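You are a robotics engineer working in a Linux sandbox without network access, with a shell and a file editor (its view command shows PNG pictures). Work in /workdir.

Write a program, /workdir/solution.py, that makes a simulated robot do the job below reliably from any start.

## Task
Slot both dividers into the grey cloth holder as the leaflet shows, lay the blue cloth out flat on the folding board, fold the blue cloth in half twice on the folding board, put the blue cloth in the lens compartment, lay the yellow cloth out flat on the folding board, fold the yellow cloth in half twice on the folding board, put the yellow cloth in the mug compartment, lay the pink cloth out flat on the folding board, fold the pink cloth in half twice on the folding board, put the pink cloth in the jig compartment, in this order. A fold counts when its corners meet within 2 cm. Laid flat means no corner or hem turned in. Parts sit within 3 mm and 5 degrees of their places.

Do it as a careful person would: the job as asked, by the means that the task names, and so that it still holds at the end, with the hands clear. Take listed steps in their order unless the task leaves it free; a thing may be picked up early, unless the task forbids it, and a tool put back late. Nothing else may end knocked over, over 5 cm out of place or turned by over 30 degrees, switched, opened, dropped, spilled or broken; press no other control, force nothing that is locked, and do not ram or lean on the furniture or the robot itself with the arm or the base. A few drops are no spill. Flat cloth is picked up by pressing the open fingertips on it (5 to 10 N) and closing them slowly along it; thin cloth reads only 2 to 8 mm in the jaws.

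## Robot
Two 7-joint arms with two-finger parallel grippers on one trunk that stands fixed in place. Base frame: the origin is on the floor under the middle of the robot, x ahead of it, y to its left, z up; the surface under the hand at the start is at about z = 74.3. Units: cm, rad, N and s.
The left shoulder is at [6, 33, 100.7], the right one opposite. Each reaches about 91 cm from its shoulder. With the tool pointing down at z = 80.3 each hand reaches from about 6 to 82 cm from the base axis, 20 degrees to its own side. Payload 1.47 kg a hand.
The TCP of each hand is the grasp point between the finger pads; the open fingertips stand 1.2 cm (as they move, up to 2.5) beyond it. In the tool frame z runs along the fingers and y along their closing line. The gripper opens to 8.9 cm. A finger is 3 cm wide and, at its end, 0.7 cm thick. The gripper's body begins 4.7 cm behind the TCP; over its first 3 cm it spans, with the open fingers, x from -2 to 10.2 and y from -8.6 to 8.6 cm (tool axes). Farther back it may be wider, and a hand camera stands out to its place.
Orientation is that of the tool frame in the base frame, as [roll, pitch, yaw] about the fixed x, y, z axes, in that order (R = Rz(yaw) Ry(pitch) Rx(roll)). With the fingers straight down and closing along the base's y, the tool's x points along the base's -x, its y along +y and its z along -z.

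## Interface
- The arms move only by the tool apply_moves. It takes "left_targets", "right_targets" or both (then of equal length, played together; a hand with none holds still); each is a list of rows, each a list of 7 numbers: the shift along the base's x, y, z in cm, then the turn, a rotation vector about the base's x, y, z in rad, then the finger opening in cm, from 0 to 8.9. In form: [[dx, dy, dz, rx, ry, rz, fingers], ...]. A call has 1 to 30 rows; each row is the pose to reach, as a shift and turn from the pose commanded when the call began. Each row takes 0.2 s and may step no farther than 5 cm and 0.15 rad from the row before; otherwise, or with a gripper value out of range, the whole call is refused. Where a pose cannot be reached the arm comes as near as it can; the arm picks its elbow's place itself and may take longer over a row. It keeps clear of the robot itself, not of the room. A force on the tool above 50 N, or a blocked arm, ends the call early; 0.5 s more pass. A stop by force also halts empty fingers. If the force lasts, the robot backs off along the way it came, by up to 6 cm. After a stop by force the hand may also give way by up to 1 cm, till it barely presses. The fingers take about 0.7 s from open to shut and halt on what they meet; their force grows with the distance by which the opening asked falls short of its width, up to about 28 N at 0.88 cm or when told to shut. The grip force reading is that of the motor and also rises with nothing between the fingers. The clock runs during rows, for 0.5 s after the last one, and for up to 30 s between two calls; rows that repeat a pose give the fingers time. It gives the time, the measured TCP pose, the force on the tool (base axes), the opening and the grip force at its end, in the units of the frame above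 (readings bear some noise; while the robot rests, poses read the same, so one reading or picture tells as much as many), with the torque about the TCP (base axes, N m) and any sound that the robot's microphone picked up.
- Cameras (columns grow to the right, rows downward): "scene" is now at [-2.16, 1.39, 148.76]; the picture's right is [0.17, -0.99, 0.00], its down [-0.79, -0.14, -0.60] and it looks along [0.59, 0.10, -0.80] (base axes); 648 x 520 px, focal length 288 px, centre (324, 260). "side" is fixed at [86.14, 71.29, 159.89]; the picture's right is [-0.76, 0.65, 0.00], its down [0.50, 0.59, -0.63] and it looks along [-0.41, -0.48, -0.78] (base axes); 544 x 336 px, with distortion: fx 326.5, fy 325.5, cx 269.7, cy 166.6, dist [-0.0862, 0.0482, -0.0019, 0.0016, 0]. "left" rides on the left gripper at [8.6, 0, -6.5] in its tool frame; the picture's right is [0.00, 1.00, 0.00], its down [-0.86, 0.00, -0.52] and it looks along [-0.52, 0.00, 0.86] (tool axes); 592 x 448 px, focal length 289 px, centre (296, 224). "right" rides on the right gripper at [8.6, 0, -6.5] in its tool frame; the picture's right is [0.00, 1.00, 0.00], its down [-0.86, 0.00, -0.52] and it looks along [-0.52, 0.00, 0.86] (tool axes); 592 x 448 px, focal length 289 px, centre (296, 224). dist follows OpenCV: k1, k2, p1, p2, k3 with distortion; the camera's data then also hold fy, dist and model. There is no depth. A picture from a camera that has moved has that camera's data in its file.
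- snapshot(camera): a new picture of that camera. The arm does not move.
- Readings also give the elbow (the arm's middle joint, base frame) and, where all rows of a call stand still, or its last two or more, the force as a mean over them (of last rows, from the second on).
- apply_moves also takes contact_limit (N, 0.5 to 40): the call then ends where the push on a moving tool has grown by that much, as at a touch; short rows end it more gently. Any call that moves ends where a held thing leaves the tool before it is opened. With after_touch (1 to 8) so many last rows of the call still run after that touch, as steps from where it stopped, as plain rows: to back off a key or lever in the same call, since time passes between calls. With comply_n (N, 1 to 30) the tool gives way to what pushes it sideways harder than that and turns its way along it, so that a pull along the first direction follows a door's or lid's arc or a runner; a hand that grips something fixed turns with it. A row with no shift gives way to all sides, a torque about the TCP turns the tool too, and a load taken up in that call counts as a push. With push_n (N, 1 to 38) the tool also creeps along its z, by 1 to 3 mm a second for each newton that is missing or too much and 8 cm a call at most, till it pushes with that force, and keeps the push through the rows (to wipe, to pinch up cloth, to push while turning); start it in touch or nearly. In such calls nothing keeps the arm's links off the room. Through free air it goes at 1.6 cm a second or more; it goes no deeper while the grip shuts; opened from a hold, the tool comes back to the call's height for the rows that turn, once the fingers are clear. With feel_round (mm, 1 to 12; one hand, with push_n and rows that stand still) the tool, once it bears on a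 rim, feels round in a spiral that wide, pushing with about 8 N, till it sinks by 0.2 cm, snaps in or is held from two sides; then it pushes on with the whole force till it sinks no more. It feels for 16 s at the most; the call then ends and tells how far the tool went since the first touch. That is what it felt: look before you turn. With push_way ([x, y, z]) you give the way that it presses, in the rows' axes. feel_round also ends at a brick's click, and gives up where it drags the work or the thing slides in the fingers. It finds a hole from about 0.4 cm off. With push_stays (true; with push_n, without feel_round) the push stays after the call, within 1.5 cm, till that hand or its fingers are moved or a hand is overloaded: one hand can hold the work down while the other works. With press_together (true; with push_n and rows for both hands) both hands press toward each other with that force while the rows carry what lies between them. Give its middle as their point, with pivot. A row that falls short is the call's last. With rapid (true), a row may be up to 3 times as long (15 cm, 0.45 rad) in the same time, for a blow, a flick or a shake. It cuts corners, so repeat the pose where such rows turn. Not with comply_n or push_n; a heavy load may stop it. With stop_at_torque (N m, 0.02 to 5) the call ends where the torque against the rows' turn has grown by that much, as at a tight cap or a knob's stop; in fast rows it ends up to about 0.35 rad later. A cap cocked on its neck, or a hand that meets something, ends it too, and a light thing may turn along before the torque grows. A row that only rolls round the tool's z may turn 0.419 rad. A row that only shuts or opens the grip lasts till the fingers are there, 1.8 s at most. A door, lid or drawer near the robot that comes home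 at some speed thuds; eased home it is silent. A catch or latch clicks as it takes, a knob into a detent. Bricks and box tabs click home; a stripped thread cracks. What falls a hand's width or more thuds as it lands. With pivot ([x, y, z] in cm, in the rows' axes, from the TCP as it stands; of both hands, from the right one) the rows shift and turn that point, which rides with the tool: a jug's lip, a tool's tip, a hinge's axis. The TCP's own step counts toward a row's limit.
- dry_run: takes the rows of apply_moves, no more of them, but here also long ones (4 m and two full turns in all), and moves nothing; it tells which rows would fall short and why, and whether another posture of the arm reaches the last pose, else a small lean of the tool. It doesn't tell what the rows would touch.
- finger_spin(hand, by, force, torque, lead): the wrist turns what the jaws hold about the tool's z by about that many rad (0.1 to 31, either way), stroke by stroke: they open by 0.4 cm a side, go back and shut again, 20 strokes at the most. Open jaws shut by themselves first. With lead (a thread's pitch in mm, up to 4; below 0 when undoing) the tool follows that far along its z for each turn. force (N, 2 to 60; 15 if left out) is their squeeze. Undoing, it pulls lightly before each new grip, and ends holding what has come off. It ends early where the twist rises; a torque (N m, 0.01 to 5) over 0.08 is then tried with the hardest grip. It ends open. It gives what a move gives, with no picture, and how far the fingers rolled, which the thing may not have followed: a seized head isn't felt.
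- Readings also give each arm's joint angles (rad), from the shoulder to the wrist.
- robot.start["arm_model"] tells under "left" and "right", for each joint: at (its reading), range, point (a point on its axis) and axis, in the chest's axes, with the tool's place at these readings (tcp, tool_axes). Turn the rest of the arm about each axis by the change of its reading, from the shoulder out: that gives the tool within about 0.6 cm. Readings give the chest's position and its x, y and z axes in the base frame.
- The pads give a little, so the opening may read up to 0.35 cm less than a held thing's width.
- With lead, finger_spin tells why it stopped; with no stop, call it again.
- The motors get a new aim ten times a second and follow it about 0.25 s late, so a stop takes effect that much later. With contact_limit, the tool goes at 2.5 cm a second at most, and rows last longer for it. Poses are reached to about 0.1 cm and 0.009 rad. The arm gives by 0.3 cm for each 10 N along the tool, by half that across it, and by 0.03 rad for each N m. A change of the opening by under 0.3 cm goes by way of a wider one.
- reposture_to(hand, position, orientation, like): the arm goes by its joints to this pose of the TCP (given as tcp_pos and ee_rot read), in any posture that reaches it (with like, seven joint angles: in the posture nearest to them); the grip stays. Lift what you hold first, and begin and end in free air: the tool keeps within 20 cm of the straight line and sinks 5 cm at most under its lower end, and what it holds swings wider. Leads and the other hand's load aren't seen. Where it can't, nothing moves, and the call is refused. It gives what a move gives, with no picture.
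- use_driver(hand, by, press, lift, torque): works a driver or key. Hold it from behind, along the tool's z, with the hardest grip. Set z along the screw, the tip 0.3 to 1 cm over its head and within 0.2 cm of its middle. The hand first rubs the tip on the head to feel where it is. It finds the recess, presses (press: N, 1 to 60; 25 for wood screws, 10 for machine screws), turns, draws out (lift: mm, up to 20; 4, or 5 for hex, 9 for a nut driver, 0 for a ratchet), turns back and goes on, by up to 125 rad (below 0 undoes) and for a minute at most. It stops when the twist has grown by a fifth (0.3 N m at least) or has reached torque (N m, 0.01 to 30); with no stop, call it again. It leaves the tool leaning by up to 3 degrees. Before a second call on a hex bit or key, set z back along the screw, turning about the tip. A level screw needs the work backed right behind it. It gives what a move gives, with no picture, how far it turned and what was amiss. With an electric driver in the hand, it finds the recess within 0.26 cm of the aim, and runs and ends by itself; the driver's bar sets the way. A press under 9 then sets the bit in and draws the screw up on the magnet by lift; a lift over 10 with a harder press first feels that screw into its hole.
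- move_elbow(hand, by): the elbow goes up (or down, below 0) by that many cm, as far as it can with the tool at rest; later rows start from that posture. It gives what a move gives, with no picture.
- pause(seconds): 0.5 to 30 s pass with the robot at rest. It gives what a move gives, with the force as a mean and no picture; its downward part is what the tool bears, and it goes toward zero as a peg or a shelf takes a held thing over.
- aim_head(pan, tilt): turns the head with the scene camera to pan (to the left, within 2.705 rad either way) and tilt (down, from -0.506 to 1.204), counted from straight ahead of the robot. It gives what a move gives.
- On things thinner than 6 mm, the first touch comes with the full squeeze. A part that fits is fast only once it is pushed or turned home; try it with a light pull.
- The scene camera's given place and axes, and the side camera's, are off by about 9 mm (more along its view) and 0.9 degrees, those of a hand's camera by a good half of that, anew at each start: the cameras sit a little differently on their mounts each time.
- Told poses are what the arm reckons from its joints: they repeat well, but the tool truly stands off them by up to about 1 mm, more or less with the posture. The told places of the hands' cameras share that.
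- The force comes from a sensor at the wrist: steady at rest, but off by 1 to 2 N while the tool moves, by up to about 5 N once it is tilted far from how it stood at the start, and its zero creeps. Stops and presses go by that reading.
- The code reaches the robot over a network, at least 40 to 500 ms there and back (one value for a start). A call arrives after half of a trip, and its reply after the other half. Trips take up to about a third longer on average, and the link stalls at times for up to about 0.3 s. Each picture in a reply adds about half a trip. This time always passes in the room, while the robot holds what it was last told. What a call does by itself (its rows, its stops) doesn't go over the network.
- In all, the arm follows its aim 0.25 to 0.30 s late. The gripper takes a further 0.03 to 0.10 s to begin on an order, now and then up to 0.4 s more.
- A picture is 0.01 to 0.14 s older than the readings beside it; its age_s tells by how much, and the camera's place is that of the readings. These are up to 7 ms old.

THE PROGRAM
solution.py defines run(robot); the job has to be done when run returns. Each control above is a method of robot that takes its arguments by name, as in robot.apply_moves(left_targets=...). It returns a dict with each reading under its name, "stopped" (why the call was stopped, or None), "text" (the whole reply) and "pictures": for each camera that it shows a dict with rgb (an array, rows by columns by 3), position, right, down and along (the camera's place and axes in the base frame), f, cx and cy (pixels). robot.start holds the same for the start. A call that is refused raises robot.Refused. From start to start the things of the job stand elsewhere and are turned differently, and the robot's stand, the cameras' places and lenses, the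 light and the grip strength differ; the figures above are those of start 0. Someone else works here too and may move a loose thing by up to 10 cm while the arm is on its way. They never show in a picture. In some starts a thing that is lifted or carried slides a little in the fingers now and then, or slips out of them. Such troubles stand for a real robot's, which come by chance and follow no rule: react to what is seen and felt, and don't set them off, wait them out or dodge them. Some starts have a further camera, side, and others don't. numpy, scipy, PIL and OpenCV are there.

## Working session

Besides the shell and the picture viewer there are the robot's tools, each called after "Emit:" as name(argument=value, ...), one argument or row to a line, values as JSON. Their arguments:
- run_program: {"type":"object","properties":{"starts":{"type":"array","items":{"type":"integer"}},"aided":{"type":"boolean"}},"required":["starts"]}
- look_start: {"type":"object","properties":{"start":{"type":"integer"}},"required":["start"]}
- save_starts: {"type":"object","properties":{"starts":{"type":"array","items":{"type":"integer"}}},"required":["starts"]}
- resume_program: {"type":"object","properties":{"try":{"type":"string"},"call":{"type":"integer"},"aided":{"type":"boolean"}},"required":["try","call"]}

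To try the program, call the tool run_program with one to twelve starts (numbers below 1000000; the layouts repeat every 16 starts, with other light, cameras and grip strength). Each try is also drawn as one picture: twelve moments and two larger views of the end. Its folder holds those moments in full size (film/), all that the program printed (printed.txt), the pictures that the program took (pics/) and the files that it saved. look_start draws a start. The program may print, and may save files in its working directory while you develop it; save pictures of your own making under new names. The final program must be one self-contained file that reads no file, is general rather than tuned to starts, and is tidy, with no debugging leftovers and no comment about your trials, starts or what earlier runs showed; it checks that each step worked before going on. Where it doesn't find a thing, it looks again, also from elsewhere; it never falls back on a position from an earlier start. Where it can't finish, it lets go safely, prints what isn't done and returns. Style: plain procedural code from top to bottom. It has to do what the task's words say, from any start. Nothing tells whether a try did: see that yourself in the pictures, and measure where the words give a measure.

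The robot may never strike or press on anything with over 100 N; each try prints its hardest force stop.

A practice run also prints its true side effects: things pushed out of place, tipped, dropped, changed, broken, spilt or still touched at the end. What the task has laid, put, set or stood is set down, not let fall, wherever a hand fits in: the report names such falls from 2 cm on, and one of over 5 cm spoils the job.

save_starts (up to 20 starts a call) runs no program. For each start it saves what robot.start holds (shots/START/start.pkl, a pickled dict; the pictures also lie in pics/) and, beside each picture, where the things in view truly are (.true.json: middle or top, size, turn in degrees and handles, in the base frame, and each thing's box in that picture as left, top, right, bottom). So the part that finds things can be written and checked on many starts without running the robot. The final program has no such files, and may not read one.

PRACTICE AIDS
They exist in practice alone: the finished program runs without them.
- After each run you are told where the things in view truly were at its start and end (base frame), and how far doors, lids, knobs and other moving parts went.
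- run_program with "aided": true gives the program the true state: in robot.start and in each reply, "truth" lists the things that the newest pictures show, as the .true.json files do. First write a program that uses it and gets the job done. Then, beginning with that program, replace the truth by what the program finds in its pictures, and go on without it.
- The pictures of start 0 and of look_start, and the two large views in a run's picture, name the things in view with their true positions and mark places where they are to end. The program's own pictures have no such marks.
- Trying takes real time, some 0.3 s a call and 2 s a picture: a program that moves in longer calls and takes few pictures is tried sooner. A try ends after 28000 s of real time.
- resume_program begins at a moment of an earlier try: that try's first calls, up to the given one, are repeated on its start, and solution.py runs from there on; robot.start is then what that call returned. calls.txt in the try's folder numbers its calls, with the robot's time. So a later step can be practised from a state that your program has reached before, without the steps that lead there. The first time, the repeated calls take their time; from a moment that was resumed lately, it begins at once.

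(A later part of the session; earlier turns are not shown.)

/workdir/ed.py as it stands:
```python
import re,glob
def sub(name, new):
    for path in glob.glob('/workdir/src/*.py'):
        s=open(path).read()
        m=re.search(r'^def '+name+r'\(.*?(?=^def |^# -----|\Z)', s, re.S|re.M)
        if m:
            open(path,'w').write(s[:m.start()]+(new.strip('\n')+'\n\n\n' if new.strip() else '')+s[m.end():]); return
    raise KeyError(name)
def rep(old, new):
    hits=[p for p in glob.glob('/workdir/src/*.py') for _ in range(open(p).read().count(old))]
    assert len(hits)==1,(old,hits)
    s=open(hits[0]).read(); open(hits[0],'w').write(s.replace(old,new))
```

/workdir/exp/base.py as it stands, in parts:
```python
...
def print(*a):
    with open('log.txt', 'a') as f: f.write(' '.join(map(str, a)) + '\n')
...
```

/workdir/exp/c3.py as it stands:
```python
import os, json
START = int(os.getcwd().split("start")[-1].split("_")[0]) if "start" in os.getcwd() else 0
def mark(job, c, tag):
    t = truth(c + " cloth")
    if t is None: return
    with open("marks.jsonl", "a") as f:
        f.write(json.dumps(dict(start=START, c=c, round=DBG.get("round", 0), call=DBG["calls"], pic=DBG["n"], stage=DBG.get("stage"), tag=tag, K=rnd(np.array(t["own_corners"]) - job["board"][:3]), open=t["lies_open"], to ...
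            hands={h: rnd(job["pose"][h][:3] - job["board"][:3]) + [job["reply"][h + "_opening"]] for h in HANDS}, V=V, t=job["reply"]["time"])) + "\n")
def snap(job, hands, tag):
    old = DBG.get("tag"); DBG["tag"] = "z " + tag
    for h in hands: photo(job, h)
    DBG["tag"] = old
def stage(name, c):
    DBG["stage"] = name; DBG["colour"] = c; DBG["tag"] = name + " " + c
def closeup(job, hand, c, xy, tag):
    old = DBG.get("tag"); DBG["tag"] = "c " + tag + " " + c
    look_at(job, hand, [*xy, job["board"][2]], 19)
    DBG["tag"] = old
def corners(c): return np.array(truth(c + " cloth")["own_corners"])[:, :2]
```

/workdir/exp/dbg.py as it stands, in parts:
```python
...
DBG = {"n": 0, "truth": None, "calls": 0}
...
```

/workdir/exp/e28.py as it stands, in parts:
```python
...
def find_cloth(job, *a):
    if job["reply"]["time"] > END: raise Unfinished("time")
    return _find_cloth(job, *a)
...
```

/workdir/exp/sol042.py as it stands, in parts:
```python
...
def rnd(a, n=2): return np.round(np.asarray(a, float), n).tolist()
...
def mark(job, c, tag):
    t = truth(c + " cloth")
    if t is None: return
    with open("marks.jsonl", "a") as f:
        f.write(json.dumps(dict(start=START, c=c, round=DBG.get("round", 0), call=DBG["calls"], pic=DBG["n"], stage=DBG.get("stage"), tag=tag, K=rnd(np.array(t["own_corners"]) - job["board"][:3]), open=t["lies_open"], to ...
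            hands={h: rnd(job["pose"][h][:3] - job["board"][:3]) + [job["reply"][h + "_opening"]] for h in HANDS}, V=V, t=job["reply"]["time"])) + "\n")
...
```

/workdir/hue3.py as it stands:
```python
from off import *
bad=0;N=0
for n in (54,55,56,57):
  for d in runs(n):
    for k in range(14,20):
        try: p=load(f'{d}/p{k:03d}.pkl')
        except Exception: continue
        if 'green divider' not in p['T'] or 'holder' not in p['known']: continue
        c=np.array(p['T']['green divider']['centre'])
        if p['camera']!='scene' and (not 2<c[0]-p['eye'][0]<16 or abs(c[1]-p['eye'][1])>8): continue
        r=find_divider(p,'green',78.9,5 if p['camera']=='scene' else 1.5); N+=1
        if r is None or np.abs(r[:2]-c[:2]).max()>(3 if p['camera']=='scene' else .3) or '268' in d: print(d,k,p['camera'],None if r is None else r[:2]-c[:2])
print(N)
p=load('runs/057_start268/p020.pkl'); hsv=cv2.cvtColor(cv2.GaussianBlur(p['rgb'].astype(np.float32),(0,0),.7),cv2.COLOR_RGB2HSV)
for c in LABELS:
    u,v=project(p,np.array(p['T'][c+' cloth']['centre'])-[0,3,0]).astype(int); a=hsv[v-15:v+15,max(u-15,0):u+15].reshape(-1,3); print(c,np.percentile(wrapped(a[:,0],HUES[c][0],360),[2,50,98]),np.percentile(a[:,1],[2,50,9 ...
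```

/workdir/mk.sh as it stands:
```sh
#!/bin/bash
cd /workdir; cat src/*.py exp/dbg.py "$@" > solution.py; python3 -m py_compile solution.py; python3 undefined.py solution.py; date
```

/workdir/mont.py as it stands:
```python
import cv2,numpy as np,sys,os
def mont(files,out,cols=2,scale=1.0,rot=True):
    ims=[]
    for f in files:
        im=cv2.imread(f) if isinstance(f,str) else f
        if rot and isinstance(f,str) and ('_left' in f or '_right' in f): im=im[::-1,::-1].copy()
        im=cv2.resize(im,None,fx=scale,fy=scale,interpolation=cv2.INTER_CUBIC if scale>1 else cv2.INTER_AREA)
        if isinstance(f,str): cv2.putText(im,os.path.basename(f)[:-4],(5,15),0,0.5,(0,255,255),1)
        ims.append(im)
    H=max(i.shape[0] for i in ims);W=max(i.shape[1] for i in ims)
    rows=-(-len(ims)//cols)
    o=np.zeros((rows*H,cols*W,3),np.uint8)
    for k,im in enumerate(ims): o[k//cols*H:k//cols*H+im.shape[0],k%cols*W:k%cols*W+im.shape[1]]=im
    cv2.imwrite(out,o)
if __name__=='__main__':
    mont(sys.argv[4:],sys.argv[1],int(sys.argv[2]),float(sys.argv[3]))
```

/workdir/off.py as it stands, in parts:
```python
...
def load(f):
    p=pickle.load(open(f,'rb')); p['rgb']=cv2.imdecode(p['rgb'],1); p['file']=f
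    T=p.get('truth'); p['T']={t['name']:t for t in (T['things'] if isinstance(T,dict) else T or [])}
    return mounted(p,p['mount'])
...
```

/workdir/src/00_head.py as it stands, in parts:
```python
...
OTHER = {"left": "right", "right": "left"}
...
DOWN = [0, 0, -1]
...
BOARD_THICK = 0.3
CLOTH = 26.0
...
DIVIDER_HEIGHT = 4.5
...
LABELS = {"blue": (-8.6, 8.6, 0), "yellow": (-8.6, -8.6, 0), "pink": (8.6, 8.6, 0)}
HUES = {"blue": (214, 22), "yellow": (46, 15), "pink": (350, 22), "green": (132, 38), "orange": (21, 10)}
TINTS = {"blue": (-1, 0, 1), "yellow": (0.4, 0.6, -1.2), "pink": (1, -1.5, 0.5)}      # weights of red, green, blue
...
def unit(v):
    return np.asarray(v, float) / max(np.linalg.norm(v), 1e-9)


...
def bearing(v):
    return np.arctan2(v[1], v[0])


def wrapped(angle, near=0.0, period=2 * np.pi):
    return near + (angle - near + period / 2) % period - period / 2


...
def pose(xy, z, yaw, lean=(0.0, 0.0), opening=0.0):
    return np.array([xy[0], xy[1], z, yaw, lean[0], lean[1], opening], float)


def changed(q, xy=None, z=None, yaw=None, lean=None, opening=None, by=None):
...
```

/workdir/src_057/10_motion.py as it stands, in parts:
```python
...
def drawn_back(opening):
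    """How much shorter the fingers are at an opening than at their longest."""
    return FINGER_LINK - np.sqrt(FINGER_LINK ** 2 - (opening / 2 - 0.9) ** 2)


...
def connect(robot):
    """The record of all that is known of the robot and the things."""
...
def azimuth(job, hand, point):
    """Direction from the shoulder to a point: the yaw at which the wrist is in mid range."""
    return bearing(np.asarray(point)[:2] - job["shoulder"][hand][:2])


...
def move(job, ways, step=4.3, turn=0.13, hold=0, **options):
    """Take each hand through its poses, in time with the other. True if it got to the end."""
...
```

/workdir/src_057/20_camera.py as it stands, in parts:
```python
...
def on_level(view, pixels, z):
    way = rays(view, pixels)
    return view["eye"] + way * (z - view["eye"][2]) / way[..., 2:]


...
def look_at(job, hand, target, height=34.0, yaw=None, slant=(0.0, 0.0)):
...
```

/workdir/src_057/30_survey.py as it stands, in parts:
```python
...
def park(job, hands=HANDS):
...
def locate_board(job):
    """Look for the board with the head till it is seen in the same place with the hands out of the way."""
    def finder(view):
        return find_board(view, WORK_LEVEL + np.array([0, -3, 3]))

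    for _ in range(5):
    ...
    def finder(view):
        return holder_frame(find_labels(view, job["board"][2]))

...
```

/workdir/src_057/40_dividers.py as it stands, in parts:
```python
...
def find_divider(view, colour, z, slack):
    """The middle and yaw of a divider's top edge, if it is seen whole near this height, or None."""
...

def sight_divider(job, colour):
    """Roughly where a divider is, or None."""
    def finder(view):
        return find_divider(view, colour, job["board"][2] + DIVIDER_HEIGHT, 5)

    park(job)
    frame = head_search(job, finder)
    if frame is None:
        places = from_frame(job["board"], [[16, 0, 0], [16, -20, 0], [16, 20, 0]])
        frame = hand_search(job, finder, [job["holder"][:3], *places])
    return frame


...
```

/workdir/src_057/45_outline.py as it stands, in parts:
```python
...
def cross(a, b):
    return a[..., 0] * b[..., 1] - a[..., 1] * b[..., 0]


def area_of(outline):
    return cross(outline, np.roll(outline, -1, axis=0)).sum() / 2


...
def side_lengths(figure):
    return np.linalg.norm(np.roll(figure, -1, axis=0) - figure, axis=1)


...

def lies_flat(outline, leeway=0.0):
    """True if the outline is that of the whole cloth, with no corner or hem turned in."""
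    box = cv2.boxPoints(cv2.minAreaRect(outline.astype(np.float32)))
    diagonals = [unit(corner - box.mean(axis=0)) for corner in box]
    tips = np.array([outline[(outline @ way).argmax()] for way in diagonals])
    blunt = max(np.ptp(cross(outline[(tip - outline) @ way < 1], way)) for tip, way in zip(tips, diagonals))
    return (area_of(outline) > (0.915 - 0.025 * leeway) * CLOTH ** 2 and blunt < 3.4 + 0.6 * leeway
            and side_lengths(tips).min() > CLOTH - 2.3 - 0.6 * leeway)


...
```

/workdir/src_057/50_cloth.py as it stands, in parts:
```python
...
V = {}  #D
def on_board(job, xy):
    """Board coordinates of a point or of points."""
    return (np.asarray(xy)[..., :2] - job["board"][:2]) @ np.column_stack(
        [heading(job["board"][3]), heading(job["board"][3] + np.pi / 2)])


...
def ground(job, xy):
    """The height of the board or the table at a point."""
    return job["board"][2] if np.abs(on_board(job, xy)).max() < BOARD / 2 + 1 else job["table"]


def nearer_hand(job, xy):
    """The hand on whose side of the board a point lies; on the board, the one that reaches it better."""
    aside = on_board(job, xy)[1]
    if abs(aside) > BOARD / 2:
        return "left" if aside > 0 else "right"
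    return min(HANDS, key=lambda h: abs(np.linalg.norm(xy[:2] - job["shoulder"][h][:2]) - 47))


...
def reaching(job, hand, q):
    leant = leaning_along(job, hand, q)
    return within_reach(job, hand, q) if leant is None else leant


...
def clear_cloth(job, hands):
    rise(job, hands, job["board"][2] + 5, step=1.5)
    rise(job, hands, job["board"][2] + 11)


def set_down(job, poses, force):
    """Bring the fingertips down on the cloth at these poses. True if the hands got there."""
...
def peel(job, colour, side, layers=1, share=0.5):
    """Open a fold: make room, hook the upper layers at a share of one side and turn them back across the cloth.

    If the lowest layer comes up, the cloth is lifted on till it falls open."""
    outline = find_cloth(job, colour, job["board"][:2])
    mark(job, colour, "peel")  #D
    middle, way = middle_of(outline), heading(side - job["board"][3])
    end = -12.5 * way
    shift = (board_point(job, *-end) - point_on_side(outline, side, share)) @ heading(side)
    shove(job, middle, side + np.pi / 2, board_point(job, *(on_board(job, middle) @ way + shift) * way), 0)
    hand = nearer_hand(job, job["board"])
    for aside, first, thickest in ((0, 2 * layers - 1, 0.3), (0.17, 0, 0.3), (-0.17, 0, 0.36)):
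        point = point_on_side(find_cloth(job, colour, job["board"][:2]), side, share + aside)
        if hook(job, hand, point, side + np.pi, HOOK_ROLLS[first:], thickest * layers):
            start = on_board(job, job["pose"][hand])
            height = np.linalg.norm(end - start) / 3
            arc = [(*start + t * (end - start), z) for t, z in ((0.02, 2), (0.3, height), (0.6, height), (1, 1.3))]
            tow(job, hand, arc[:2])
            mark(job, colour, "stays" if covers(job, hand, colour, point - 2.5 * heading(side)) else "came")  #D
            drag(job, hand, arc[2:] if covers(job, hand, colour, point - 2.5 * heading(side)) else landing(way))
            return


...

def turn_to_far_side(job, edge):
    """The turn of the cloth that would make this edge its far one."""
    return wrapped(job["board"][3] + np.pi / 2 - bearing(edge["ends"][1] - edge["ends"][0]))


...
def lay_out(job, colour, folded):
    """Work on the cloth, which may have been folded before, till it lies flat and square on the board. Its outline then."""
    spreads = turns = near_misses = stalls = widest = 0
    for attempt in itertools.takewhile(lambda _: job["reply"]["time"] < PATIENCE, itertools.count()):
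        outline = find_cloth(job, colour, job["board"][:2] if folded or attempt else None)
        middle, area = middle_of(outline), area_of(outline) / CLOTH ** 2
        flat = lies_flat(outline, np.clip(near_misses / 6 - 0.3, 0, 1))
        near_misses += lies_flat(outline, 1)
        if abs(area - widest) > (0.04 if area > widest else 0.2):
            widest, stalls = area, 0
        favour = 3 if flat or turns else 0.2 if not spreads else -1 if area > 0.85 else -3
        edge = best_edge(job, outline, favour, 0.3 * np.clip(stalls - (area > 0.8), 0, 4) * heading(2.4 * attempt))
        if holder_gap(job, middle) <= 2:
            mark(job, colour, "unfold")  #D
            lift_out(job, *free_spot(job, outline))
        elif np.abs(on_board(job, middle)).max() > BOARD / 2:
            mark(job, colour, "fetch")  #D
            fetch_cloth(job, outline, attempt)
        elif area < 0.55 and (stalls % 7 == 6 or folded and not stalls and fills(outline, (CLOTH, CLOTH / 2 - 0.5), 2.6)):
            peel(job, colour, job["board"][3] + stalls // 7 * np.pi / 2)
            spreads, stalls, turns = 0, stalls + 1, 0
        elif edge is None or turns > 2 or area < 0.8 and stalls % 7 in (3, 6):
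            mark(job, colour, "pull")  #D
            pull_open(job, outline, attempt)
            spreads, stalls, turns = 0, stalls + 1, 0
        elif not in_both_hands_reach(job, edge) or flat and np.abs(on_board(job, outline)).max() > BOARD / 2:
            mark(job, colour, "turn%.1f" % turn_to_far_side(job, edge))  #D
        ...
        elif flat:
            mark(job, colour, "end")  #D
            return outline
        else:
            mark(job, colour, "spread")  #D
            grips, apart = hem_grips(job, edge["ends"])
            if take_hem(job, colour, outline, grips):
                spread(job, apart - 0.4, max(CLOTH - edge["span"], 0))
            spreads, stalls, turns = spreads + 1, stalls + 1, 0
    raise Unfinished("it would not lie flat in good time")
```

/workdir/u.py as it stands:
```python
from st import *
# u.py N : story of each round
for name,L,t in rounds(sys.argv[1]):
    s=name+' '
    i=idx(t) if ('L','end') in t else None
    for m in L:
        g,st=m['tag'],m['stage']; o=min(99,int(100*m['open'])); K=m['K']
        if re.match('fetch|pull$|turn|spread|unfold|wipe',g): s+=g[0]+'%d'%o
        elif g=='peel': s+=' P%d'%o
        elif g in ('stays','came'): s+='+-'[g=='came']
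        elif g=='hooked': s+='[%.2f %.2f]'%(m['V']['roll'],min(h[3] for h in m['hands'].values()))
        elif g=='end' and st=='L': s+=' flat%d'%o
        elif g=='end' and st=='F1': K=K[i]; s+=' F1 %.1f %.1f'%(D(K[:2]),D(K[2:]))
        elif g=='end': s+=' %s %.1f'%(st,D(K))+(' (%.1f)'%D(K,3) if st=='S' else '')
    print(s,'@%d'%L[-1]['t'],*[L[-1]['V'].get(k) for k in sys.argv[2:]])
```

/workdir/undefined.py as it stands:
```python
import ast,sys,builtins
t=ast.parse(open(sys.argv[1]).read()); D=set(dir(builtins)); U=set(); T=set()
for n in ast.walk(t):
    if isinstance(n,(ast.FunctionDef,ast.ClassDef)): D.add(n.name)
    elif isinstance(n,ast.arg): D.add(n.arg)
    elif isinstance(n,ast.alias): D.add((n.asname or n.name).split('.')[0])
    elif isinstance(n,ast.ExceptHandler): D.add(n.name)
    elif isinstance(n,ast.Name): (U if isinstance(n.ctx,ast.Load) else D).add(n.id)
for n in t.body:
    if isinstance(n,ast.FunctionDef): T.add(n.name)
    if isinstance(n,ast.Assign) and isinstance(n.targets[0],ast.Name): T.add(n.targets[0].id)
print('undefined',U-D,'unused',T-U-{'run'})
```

```bash
cd /workdir && python3 - <<'E'
from ed import *
rep('"green": (132, 38)','"green": (133, 32)')
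sub('lies_flat','''
def tips_of(outline):
    """For the four corners of a spread cloth: their tips, the ways they point and how wide they are 1 cm from the tip."""
    box = cv2.boxPoints(cv2.minAreaRect(outline.astype(np.float32)))
    diagonals = [unit(corner - box.mean(axis=0)) for corner in box]
    tips = np.array([outline[(outline @ way).argmax()] for way in diagonals])
    return tips, diagonals, [np.ptp(cross(outline[(tip - outline) @ way < 1], way)) for tip, way in zip(tips, diagonals)]


def lies_flat(outline, leeway=0.0):
    """True if the outline is that of the whole cloth, with no corner or hem turned in."""
    tips, _, widths = tips_of(outline)
    return (area_of(outline) > (0.915 - 0.025 * leeway) * CLOTH ** 2 and max(widths) < 3.4 + 0.6 * leeway
            and side_lengths(tips).min() > CLOTH - 2.3 - 0.6 * leeway)
''')
rep('''def turn_to_far_side(job, edge):''','''def turn_out(job, tip, outward):
    """Pin the cloth with one finger behind a corner that is turned in, and stroke that corner out with the other."""
    hand, xy = nearer_hand(job, tip - 3.8 * outward), tip - 3.8 * outward
    yaw = wrapped(bearing(outward) + np.pi / 2, azimuth(job, hand, xy), np.pi)
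    park(job, [OTHER[hand]])
    if set_down(job, {hand: reaching(job, hand, pose(xy, ground(job, xy), yaw, 0.12 * outward))}, 3):
        openings = np.arange(0.3, 6.5, 0.3)
        way = [changed(job["pose"][hand], opening=w, by=(*w / 2 * outward, roll * w / 2 - drawn_back(w), 0, *(roll - 0.12) * outward))
               for w, roll in zip(openings, 0.12 * np.clip(5.2 - openings, 0, 1))]
        mark(job, DBG["colour"], "ear down")  #D
        move(job, {hand: way}, hold=2, push_n=4, push_way=DOWN)
        mark(job, DBG["colour"], "ear out")  #D
    clear_cloth(job, [hand])


def turn_to_far_side(job, edge):''')
E
python3 hue3.py; python3 u.py 57 | grep -E '261y|270y|260p' | cut -c1-400; ls exp; cat exp/dbg.py; grep -n '"turn\|"spread\|"fetch' runs/057_start264/marks.jsonl | head -7 | cut -c1-330
```

```text
/workdir/runs/054_start209 17 scene [-5.68  0.5 ]
/workdir/runs/054_start214 18 scene [-3.77  0.97]
/workdir/runs/054_start214 19 right None
/workdir/runs/055_start230 19 scene [-33.01  51.98]
/workdir/runs/055_start237 16 scene [-1.12  3.53]
/workdir/runs/055_start237 17 right None
/workdir/runs/055_start237 18 right None
/workdir/runs/055_start237 19 right None
/workdir/runs/055_start238 16 scene [-3.33  0.22]
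/workdir/runs/056_start241 19 scene [-0.79  3.81]
/workdir/runs/056_start255 19 right None
/workdir/runs/057_start268 16 scene [-0.37  0.68]
/workdir/runs/057_start268 17 right [-0.06 -0.01]
/workdir/runs/057_start268 18 scene [-0.38  0.68]
/workdir/runs/057_start268 19 right [-0.07  0.02]
/workdir/runs/057_start270 17 right None
188
blue [212.1  216.03 224.6 ] [0.18 0.39 0.52]
yellow [35.52 37.79 39.21] [0.58 0.83 0.86]
pink [357.27 358.08 358.86] [0.5  0.51 0.52]
260p0 f99t94s94 flat99 F1 1.0 1.1 F2 1.1 S 1.2 (1.4)u26 P26[0.14 0.29]+ P33[0.26 0.14]+ @1717
260p1 t33t32s33t32s32s32p32t35s36t39s38t37s38t38s37p35s37t35s36 @2549
261y0 f30t66s72 flat97 F1 1.6 0.6 F2 1.1 S 2.4 (2.6)u26 P32[0.14 0.83][0.34 0.48]- P40[0.26 0.56][0.26 0.20]+ @2007
261y1 s74 flat98 F1 1.9 0.8 P52[0.07 0.41][0.34 0.41][0.34 0.44] @2273
261y2  P48[0.26 0.41][0.34 0.36][0.34 0.48]t49s52t48 @2471
270y0 f34s64t84s86t97s97 flat98 F1 1.6 1.9 P51[0.26 0.43][0.26 0.49][0.34 0.63] @1342
270y1  P51[0.26 0.53][0.14 0.63][0.34 0.56]s51t51s50p52t46s48t52s50 P50[0.19 0.33][0.34 0.26]-t38s37t61s62t96s96 flat98 F1 1.0 0.6 @2547
base.py
c1.py
c2.py
c3.py
dbg.py
e1.py
e10.py
e11.py
e12.py
e13.py
e14.py
e15.py
e16.py
e17.py
e18.py
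e19.py
e2.py
e20.py
e21.py
e22.py
e23.py
e24.py
e25.py
e26.py
e27.py
e28.py
e29.py
e3.py
e4.py
e5.py
e6.py
e7.py
e8.py
e9.py
known.py
nodiv.py
once.py
q.py
sol042.py
v.py
import time, pickle, builtins
def log(*a):
    with open("log.txt", "a") as f: f.write(" ".join(map(str, a)) + "\n")
def rnd(a, n=2): return np.round(np.asarray(a, float), n).tolist()
DBG = {"n": 0, "truth": None, "calls": 0}
_send = send
def send(job, rows, **options):
    import inspect
    t = time.time()
    r = _send(job, rows, **options)
    DBG["truth"] = r.get("truth") or DBG["truth"]; DBG["calls"] += 1
    who = ">".join([f.function for f in inspect.stack(0)[1:5] if f.function not in ("move", "g", "<module>", "_run_code", "_run_module_as_main")][:2][::-1])
    s = f"  #{DBG['calls']} [{who}] t={r['time']}"
    for h in rows:
        s += f" | {h[0]} {rnd(job['pose'][h][:6])} F={r[h+'_wrist_force']} o={r[h+'_opening']} g={r[h+'_grasp_force']}"
        if DBG.get("joints"): s += f" T={r[h+'_ft_torque']} j={rnd(r[h+'_joint angles'])}"
    extra = [l[:170] for l in r["text"].split("\n") if not l.startswith(("time", "stops so far", "left_", "right_", "chest", "head pan", "left joints", "right joints"))]
    extra = ["TOUCH" if "changed by as much as was asked" in e else "!! " + e for e in extra]
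    log(s, *extra)
    if DBG.get('show'): show(DBG['show'])
    return r
_photo = photo
def photo(job, camera):
    r = job["robot"].snapshot(camera=camera); DBG["calls"] += 1
    p = dict(r["pictures"][camera], camera=camera)
    DBG["truth"] = r.get("truth") or DBG["truth"]
    DBG["n"] += 1
    p["id"] = DBG["n"]
    d = dict(p, truth=r.get("truth"), mount={h: m.copy() for h, m in job["mount"].items()}, pose={h: q.copy() for h, q in job["pose"].items()}, tag=DBG.get("tag"),
             known={k: job[k] for k in ("board", "holder", "shoulder", "tint") if k in job})
    d["rgb"] = cv2.imencode(".png", p["rgb"])[1]
    pickle.dump(d, open(f"p{DBG['n']:03d}.pkl", "wb"))
    log(f"  #{DBG['calls']} photo p{DBG['n']:03d} {camera} {DBG.get('tag')}")
    return p
def truth(name):
    T = DBG["truth"]
    for t in (T["things"] if isinstance(T, dict) else T or []):
        if t["name"] == name: return t
def show(name):
    t = truth(name)
    log("   TRUTH", name, None if t is None else {k: t[k] for k in t if k not in ("name", "box", "size")})
def short(r):
    if isinstance(r, np.ndarray): return rnd(r) if r.size < 20 else r.shape
    if isinstance(r, (float, np.floating)): return round(float(r), 2)
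    if isinstance(r, np.bool_): return bool(r)
    if isinstance(r, (tuple, list)): return [short(x) for x in r[:6]]
    if isinstance(r, dict): return "view" if "rgb" in r else "job" if "robot" in r else {k: short(x) for k, x in r.items()}
    return r
def traced(*names):
    for name in names:
        def wrap(f, name):
            def g(*a, **k):
                old = DBG.get("tag"); DBG["tag"] = name
                try: r = f(*a, **k)
                finally: DBG["tag"] = old
                log("@" + name, *[x for x in a if isinstance(x, str)], "->", str(short(r)).replace(",", "").replace("'", "")[:300]); return r
            return g
        globals()[name] = wrap(globals()[name], name)
def layout():
    return int(np.argmin(np.linalg.norm(np.array([[50.0, 13.5, 42.8, 45.5], [50.0, -1.5, 42.3, 26.6], [40.0, -21.5, 33.3, 11.3], [50.0, 13.5, 42.8, 45.9], [45.0, -6.5, 35.3, 20.9], [45.0, 3.5, 35.7, 30.3], [50.0, 3.5, 42.0, 37.3], [45.0, -1.5, 37.6, 30.0], [45.0, 3.5, 39.4, 35.0], [45.0, 3.5, 37.0, 34.0], [45.0, 3.5, 38.0, 36.1], [45.0, 3.5, 36.4, 34.9], [50.0, 13.5, 40.8, 45.5], [40.0, -31.5, 34.0, 3.1], [50.0, 8.5, 44.8, 41.0], [55.0, 3.5, 50.0, 34.2]]) - (truth("folding board")["top"][:2] + truth("blue cloth")["centre"][:2]), axis=1)))
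1:{"start": 264, "c": "blue", "round": 0, "call": 91, "pic": 23, "stage": "L", "tag": "fetch", "K": [[2.23, 23.49, -0.01], [4.63, 40.49, 0.79], [-12.67, 41.29, 2.39], [-12.17, 20.59, -0.11]], "open": 0.47, "top": 5.8, "hands": {"left": [-10.85, 31.96, 34.85, 8.87], "right": [-3.01, -36.03, 29.99, 8.87]}, "V": {}, "t": 211.3}
3:{"start": 264, "c": "blue", "round": 0, "call": 104, "pic": 24, "stage": "L", "tag": "turn-1.9", "K": [[8.83, -3.21, 0.09], [4.73, 16.69, 0.09], [-19.77, 8.99, -0.21], [-9.77, -10.61, 0.09]], "open": 0.93, "top": 2.0, "hands": {"left": [-4.2, 3.18, 34.9, 8.87], "right": [-3.03, -36.02, 29.98, 8.87]}, "V": {}, "t": 248.9}
4:{"start": 264, "c": "blue", "round": 0, "call": 115, "pic": 25, "stage": "L", "tag": "spread", "K": [[-13.77, -12.31, 0.09], [12.13, -12.71, 0.09], [11.83, 12.69, 0.09], [-10.27, 8.79, 0.09]], "open": 0.95, "top": 1.8, "hands": {"left": [-4.13, 3.2, 34.92, 8.87], "right": [-2.94, -36.02, 29.98, 8.87]}, "V": {}, "t": 277.5}
18:{"start": 264, "c": "blue", "round": 0, "call": 152, "pic": 28, "stage": "L", "tag": "turn1.5", "K": [[-13.07, -13.01, 0.09], [12.73, -11.61, 0.09], [12.13, 13.39, 0.09], [-11.27, 10.29, 1.69]], "open": 1.0, "top": 1.7, "hands": {"left": [-4.21, 3.17, 34.91, 8.87], "right": [-2.94, -35.96, 30.0, 8.87]}, "V": {"pulls": [0.4, 0
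19:{"start": 264, "c": "blue", "round": 0, "call": 162, "pic": 29, "stage": "L", "tag": "spread", "K": [[12.93, -13.51, 0.09], [12.93, 12.29, 0.09], [-12.17, 12.89, 0.09], [-10.47, -10.31, 1.69]], "open": 1.0, "top": 1.7, "hands": {"left": [-4.14, 3.16, 34.96, 8.84], "right": [-2.98, -36.0, 30.05, 8.87]}, "V": {"pulls": [0.4, 0.
33:{"start": 264, "c": "blue", "round": 0, "call": 199, "pic": 32, "stage": "L", "tag": "turn-1.5", "K": [[12.13, -12.41, 0.09], [12.23, 13.19, 0.09], [-13.47, 13.99, 0.09], [-11.47, -9.51, 1.69]], "open": 1.0, "top": 1.7, "hands": {"left": [-4.2, 3.18, 34.93, 8.87], "right": [-3.0, -35.99, 29.94, 8.87]}, "V": {"pulls": [0.4, 0.
34:{"start": 264, "c": "blue", "round": 0, "call": 209, "pic": 33, "stage": "L", "tag": "spread", "K": [[-13.07, -13.81, 0.09], [12.43, -12.91, 0.09], [12.23, 12.79, 0.09], [-11.17, 9.79, 1.69]], "open": 1.0, "top": 1.7, "hands": {"left": [-4.3, 3.18, 34.96, 8.84], "right": [-2.97, -35.98, 29.98, 8.87]}, "V": {"pulls": [0.4, 0.6
```

```bash
cd /workdir && python3 - <<'E'
from ed import *
rep('((0, 2 * layers - 1, 0.3), (0.17, 0, 0.3), (-0.17, 0, 0.36))','((0, 2 * layers - 1, 0), (0.17, 0, 0.05), (-0.17, 0, 0.2))')
rep('for aside, first, thickest in','for aside, first, leeway in')
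rep('HOOK_ROLLS[first:], thickest * layers)','HOOK_ROLLS[first:], 0.3 * layers + leeway)')
rep('spreads = turns = near_misses = stalls = widest = 0','spreads = turns = strokes_left = near_misses = stalls = widest = 0')
rep('''        near_misses += lies_flat(outline, 1)
''','''        near_misses += lies_flat(outline, 1)
        tips, diagonals, widths = tips_of(outline)
''')
rep('''        elif area < 0.55 and (stalls % 7 == 6 or''','''        elif area > 0.88 and max(widths) > 2.9 and strokes_left:
            V["widths"] = rnd(widths); mark(job, colour, "wipe")  #D
            turn_out(job, tips[np.argmax(widths)], diagonals[np.argmax(widths)])
            strokes_left -= 1
        elif area < 0.55 and (stalls % 7 == 6 or''')
rep('''            spreads, stalls, turns = spreads + 1, stalls + 1, 0''','''            spreads, stalls, turns, strokes_left = spreads + 1, stalls + 1, 0, 2''')
rep('''    def finder(view):
        return find_divider(view, colour, job["board"][2] + DIVIDER_HEIGHT, 5)
''','''    def finder(view):
        return find_divider(without_floor(job, view), colour, job["board"][2] + DIVIDER_HEIGHT, 5)
''')
rep('''def sight_divider(job, colour):''','''def without_floor(job, view):
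    """The view, with no colour where it shows the floor in front of the table."""
    pixels = np.dstack(np.meshgrid(*map(np.arange, view["rgb"].shape[1::-1])))
    beyond = on_board(job, on_level(view, pixels, job["table"]))[..., :1] > job["front"] - 1
    return dict(view, rgb=np.where(beyond, view["rgb"], view["rgb"].mean(axis=2, keepdims=True)))


def sight_divider(job, colour):''')
E
cat exp/known.py exp/base.py | head -60; sed -n 148,156p runs/057_start264/calls.txt | cut -c1-150; grep -n "^@\|front" runs/057_start264/log.txt | head -5; python3 - <<'E'
from off import *
p=load('runs/055_start230/p019.pkl'); job=dict(board=p['known']['board'],table=74,front=-19)
print(find_divider(without_floor(job,p),'green',78.9,5),p['T']['green divider']['centre'],find_divider(without_floor(job,p),'orange',78.9,5),p['T']['orange divider']['centre'])
p=load('runs/057_start264/p028.pkl'); print({k:(v.tolist() if hasattr(v,'tolist') else v) for k,v in p['known'].items()},{h:m.tolist() for h,m in p['mount'].items()})
E
```

```text
KNOWN = {0: {'mount': {'left': [0.686728893037338, 0.2852685420144246, 0.31852363857296506, -0.011061793020575555, -0.006466524819119706, -0.0005466859512868856], 'right': [-0.1793128363145419, -0.2838646952596092, 0.23255345347593886, 0.002159790018092569, -0.005222611029342372, 0.005160632761524252]}, 'board': [50.01939986526895, 13.367141805811453, 74.34000349276548, -0.0008899234203666515], 'holder': [52.50607981538224, -23.554146667306178, 74.51168896435868, -0.0004801551440326105], 'front': -18.94999999999987, 'level': {'left': 74.38000165526655, 'right': 74.30000533026438}}, 1: {'mount': {'left': [0.18292902889282026, -0.036831341443672984, 0.20981737781427184, -0.005827333504543683, -0.0012836835350824073, 0.004407087674585116], 'right': [0.039461735607596166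, -0.2689172273408127, 0.40688517781774025, -0.0015047624287204517, -0.00376540195737258, 0.0033130603646247783]}, 'board': [50.095217185175464, -1.576888820132659, 74.27001535723811, -0.0023418865794383762], 'holder': [52.5883802856675, -38.62102270075759, 74.40734504094671, -0.0011986272894850382], 'front': -19.049999999999873, 'level': {'left': 74.24002270721654, 'right': 74.30000800725968}}, 10: {'mount': {'left': [-0.20748856657266607, -0.054719903237077365, -1.0379466633115702, 0.0054382925483127285, 0.003154220322566219, 0.00692377303165364], 'right': [-0.22435750234194893, -0.06339412651814787, -0.05743807511953605, -0.001124103021098553, 0.008171326890441609, 0.004404590185610818]}, 'board': [44.9676591023787, 3.4712810475492675, 74.27502071122052, 0.0011242199981798145], 'holder': [47.51637881103608, -33.5296619121496, 74.3845581860329, 0.0017223988038682586], 'front': -18.94999999999987, 'level': {'left': 74.28002071122052, 'right': 74.27002071122051}}, 13: {'mount': {'left': [0.06576568344355653, -0.4377341422102287, -1.0958428731709322, 0.001887506271643813, 0.0056766811521275756, -0.0017140334019548733], 'right': [0.02506651945810422, 0.26992984300474954, -0.5343347339676037, -0.004726121829306074, 0.007087335041273665, -0.00606352715501635]}, 'board': [39.89539861952646, -31.43212930357444, 74.3431956862535, 0.00046969234153661915], 'holder': [42.40788334930544, -68.47656878327832, 74.49710473009436, 9.836737280437109e-05], 'front': -18.94999999999987, 'level': {'left': 74.38638604224262, 'right': 74.30000533026438}}, 14: {'mount': {'left': [-0.07329995804237853, -0.021499567106794473, -0.11451561207729478, 0.0032748035746081117, -0.0019308306805015415, -0.006698654614578901], 'right': [0.1403573514143649, 0.9838392727477707, -0.6108247183430259, 0.002190702699765975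, -0.003782400391073357, 0.0026578889547893433]}, 'board': [49.91885735358881, 8.517312020250987, 74.2900191457155, 0.00066080674610284], 'holder': [52.52678046101257, -28.50458840004876, 74.39158415477162, 0.0012682951897930422], 'front': -18.94999999999987, 'level': {'left': 74.29001145525666, 'right': 74.29002683617435}}, 15: {'mount': {'left': [0.48895065112101416, 0.3731780317076807, -0.06169873654480799, -0.0017731472664603812, 0.01019505591678742, 0.005765376059046134], 'right': [-0.1573865403383916, 0.5685983615378866, -0.550239542259779, 0.0028656188836813255, -0.006559424028808837, 0.0048680382700762425]}, 'board': [54.97688269341856, 3.510759782474318, 74.28000555726359, 0.0009951557056725644], 'holder': [57.46361470848618, -33.47575333372624, 74.44706942216791, 0.001463777535085399], 'front': -18.94999999999987, 'level': {'left': 74.27000800725968, 'right': 74.29000310726752}}, 2: {'mount': {'left': [-0.06576080962492427, 0.0388726424478986, -0.17959676447647782, -0.0014644280775117468, -0.005208844006745213, 0.005590731061879428], 'right': [-0.010995462835234568, 0.050213619207577706, -0.8043500932281245, 0.0038862317424589246, -0.0006070787943014367, 0.007132472520559532]}, 'board': [40.01452875038292, -21.52006056045306, 74.32000092926614, 0.001874757459727597], 'holder': [42.48179621100452, -58.47761925613949, 74.41437588073595, 0.0010952734653660245], 'front': -18.94999999999987, 'level': {'left': 74.36000142826539, 'right': 74.28000043026688}}, 4: {'mount': {'left': [0.20906370523199685, -0.4229497847635492, 0.1678578731976464, 0.017947391732111923, 0.004859579653644424, -0.00034241514308016316], 'right': [0.43636198015557304, -0.0360898814754628, -0.2948812685074934, -0.004353353046104984, 0.006975167468981515, -0.0028613649311102925]}, 'board': [44.96813119667472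, -6.281248514549981, 74.27000655526162, 0.0006704071453629669], 'holder': [47.60932600631187, -43.37738498302051, 74.42373176383, 0.0021905223106531615], 'front': -18.94999999999987, 'level': {'left': 74.28000800725968, 'right': 74.26000510326355}}, 5: {'mount': {'left': [0.2791991456279988, -0.2989800991281316, 0.08460260572417669, 0.0016317526443720433, 0.0025104556594439144, 0.0015654695823005761], 'right': [-0.05363508387593444, 0.24403664743092982, -0.4237966230501857, -0.0072726438213539, 0.004757276387040904, 0.0034200323611462166]}, 'board': [44.924248912045705, 3.3929566051967766, 74.29001596971895, 0.00039020240589086527], 'holder': [47.479180904492225, -33.5105102472634, 74.35118002790576, -0.0003540560737096327], 'front': -18.94999999999987, 'level': {'left': 74.28002683617436, 'right': 74.30000510326356}}, 6: {'mount': {'left': [-0.31212173258095866, 0.19397875495064065, -0.14744925899443811, -0.0075915695745883685, -0.002499674053237332, 0.00015576132050427845], 'right': [0.46696670064793677, 0.35368077685025573, 1.0960654381800372, 0.0034350453535312063, -0.006201466793638097, -0.0027954747367583957]}, 'board': [49.94663751593249, 3.4970091126096836, 74.29502806116083, -0.0006273802923498138], 'holder': [52.53662004210933, -33.50061781686597, 74.46689429532773, -0.0005080251981180277], 'front': -18.94999999999987, 'level': {'left': 74.28003541110115, 'right': 74.31002071122052}}, 7: {'mount': {'left': [0.1546744164931009, 0.566848852222531, 0.642443924273515, -0.0016953901373392359, 0.00777721534550909, -0.0035734388025324914], 'right': [-0.1785241247266561, -0.17891722409738703, -0.19617853983475383, 0.0022872546160650044, 0.005200116983042871, 0.0006504860871272251]}, 'board': [44.96944455393079, -1.4854162197506273, 74.2500143592401, -0.0001284073376651142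], 'holder': [47.38274677320058, -38.54883537156593, 74.43221015166361, 0.0007796931452720024], 'front': -18.94999999999987, 'level': {'left': 74.30002071122051, 'right': 74.20000800725968}}, 9: {'mount': {'left': [-0.32632730027327994, 0.21814274243308124, -0.5049240600345811, -0.0015726853908014317, -0.0008205856675012039, -0.004652333357512912], 'right': [0.3067892668296103, -0.2912342986043047, -0.35968763185478103, 0.0056154413578651235, 0.011821974144326126, -0.009247492601409052]}, 'board': [45.04725488295308, 3.4795441203721973, 74.33501435924009, 0.0006825688676726216], 'holder': [47.60536907938772, -33.47550452018341, 74.44317366857075, -0.0007601142570678749], 'front': -18.94999999999987, 'level': {'left': 74.33000800725968, 'right': 74.34002071122052}}}
def resumed(robot):
    job = connect(robot); k = KNOWN[START]
    job["mount"] = {h: np.array(m) for h, m in k["mount"].items()}
    job["board"], job["holder"] = np.array(k["board"]), np.array(k["holder"])
    job["table"] = job["board"][2] - BOARD_THICK; job["level"] = k["level"]; job["front"] = k["front"]; job["others"] = []
    return job
import numpy as np, time, cv2, pickle
from scipy.spatial.transform import Rotation as Rot

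HANDS = ("left", "right")
DOWN = np.diag([1.0, -1.0, -1.0])
TIP = 2.45
S = {}
def print(*a):
    with open('log.txt', 'a') as f: f.write(' '.join(map(str, a)) + '\n')
def rotation(q):
    return Rot.from_rotvec([q[5], -q[4], 0]).as_matrix() @ Rot.from_euler("z", q[3]).as_matrix() @ DOWN
def note(r):
    S["r"] = r; S["truth"] = r.get("truth")
    for h in HANDS:
        R = Rot.from_euler("xyz", r[h + "_ee_rot"]).as_matrix()
        z = R[:, 2]
        lean = z[:2] / max(np.hypot(*z[:2]), 1e-9) * np.arctan2(np.hypot(*z[:2]), -z[2])
        x = Rot.from_rotvec([-lean[1], lean[0], 0]).apply(R[:, 0])
        side = 1 if h == "left" else -1
        p = r[h + "_tcp_pos"]
        near = np.arctan2(p[1] - 33 * side, p[0] - 6) + side * r[h + "_joint angles"][6]
        g = S[h][6] if h in S else 0 if r[h + "_grasp_force"] > 10 else min(8.9, r[h + "_opening"])
        yaw = near + (np.arctan2(x[1], x[0]) - near + np.pi) % (2 * np.pi) - np.pi
        S[h] = np.array([*(np.array(r[h + "_tcp_pos"]) + z * TIP), yaw, *lean, g])
def init(robot):
    S["robot"] = robot; note(robot.start)
def brief(tag, r, t, hands=HANDS):
    if S.get("quiet") and "out of reach" not in r["text"]: return
    s = f"[{tag}] t={r['time']} real={time.time()-t:.1f}"
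    for h in hands:
        s += f" | {h[0]} {np.round(S[h][:6],2).tolist()} F={r[h+'_wrist_force']} o={r[h+'_opening']} g={r[h+'_grasp_force']}"
        if S.get("joints"): s += f" T={r[h+'_ft_torque']} j={np.round(r[h+'_joint angles'],2).tolist()}"
    extra = [l[:150] for l in r["text"].split("\n") if not l.startswith(("time", "left_", "right_", "chest", "head pan", "left joints", "right joints"))]
    print(s, extra if extra else "")
def call(tag="", **kw):
    t = time.time()
    r = S["robot"].apply_moves(**kw); note(r)
    brief(tag, r, t, [h for h in HANDS if h + "_targets" in kw])
    return r
def P(h, xy=None, z=None, yaw=None, lean=None, g=None, d=None):
    q = S[h].copy() if isinstance(h, str) else np.array(h, float)
    if xy is not None: q[:len(xy)] = xy
    if z is not None: q[2] = z
    if yaw is not None: q[3] = yaw
    if lean is not None: q[4:6] = lean
    if g is not None: q[6] = g
    if d is not None: q[:len(d)] += d
    return q
def go(tag="", step=4.4, turn=0.135, hold=0, opts={}, **ways):
    ways = {h: np.vstack([S[h], np.atleast_2d(w)]) for h, w in ways.items()}
    pts = {h: [] for h in ways}
    for i in range(len(next(iter(ways.values()))) - 1):
        n = 1
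148 348.8 s apply_moves
149 350.0 s apply_moves
150 353.2 s apply_moves
151 354.8 s apply_moves
152 356.1 s apply_moves
153 358.9 s apply_moves
154 361.6 s apply_moves
155 361.9 s snapshot
156 365.0 s apply_moves
1031:@FAIL time
[ 51.76 -34.22  78.9    1.59] [52.5, -33.6, 76.6] [71.44  3.26 78.9   1.59] [73.0, 3.5, 76.6]
{'board': [44.96639028959458, 3.510227369544113, 74.3050055572636, 0.001098743952892493], 'holder': [47.50055629719622, -33.51594021951746, 74.45365019537148, 0.0005381432648413182], 'shoulder': {'left': array([  5.99,  33.02, 100.7 ]), 'right': array([  6.01, -32.98, 100.7 ])}} {'left': [-0.1571002454925032, 0.04757252116792524, 0.038501493898526515, -0.005475420111528613, -0.00039235766560926315, 0.0048882939627101045], 'right': [0.39947859092795646, -0.2226106222506711, -0.06725477332458195, 0.006284546079697213, -0.0004661404766402248, -0.0018404502605694096]}
```

```bash
cd /workdir && cat > exp/e30.py <<'E'
def variants(job, colour, n): pass
def run(robot):
    job = connect(robot)
    job["mount"] = {'left': np.array([-0.1571, 0.04757, 0.0385, -0.005475, -0.000392, 0.004888]), 'right': np.array([0.39948, -0.22261, -0.06725, 0.006285, -0.000466, -0.00184])}
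    job["board"], job["holder"] = np.array([44.9664, 3.5102, 74.305, 0.0011]), np.array([47.5, -33.516, 74.45, 0.0005])
    job["table"] = job["board"][2] - BOARD_THICK; job["front"] = -18.95; job["others"] = []
    stage("L", "blue")
    for i in range(3):
        outline = find_cloth(job, "blue", job["board"][:2])
        tips, diagonals, widths = tips_of(outline)
        V["widths"] = rnd(widths); mark(job, "blue", "wipe")
        if max(widths) < 2.9 or i == 2: break
        k = np.argmax(widths)
        if i == 0: look_at(job, nearer_hand(job, tips[k]), [*tips[k], 74.5], 19)
        turn_out(job, tips[k], diagonals[k])
E
./mk.sh exp/c3.py exp/e30.py
```

```text
undefined set() unused {'closeup', 'traced', '_photo', 'layout'}
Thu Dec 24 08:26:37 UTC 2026
```

Emit:
resume_program(
  try="057_start264",
  call=155,
  aided=true,
)

```text
start 264: the program ran to its end; ended at 365 s after 2 calls; force stops 0; side effects: none; picture: runs/058_start264/film.png
truly, at the start (base frame, cm): green divider middle [64.0, 3.5, 76.6], turned -90.0 degrees; orange divider middle [68.0, 3.5, 76.6], turned -90.0 degrees; blue cloth middle [39.4, 35.0, 75.8], its own corners [[47.2, 27.0, 74.3], [49.6, 44.0, 75.1], [32.3, 44.8, 76.7], [32.8, 24.1, 74.2]], 47% lying open; folding board top [45.0, 3.5, 74.3], turned 90.0 degrees; lens compartment top [38.9, -24.9, 74.4], turned 90.0 degrees; yellow cloth middle [49.8, 33.5, 75.5], its own corners [[44.5, 24.4, 74.1], [53.7, 24.6, 74.1], [55.0, 40.8, 74.1], [44.6, 39.2, 74.1]], 31% lying open; mug compartment top [38.9, -42.1, 74.4], turned 90.0 degrees; pink cloth middle [65.4, 33.7, 75.3], its own corners [[74.3, 23.6, 74.1], [73.8, 44.3, 74.1], [57.9, 42.8, 74.1], [55.8, 25.4, 74.1]], 50% lying open; jig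 compartment top [56.1, -24.9, 74.4], turned 90.0 degrees; leaflet middle [81.6, -9.5, 87.3], turned -92.0 degrees
truly, at the end (base frame, cm): green divider middle [47.6, -33.5, 76.6], turned -90.0 degrees; orange divider middle [47.6, -33.5, 76.6], turned -180.0 degrees; blue cloth middle [43.9, 3.6, 74.4], its own corners [[30.6, -9.4, 74.4], [56.5, -9.4, 74.4], [56.8, 16.0, 74.4], [31.4, 15.9, 74.9]], 100% lying open; folding board top [45.0, 3.5, 74.3], turned 90.0 degrees; lens compartment top [38.9, -24.9, 74.4], turned 90.0 degrees; yellow cloth middle [50.1, 33.1, 75.4], its own corners [[49.1, 22.7, 74.3], [55.0, 24.2, 74.1], [55.0, 40.9, 74.1], [43.7, 38.0, 74.1]], 32% lying open; mug compartment top [38.9, -42.1, 74.4], turned 90.0 degrees; pink cloth middle [65.4, 33.5, 75.2], its own corners [[74.3, 23.6, 74.1], [73.8, 44.3, 74.1], [57.9, 42.8, 74.1], [56.9, 23.1, 74.1]], 52% lying open; jig compartment top [56.1, -24.9, 74.4], turned 90.0 degrees
```

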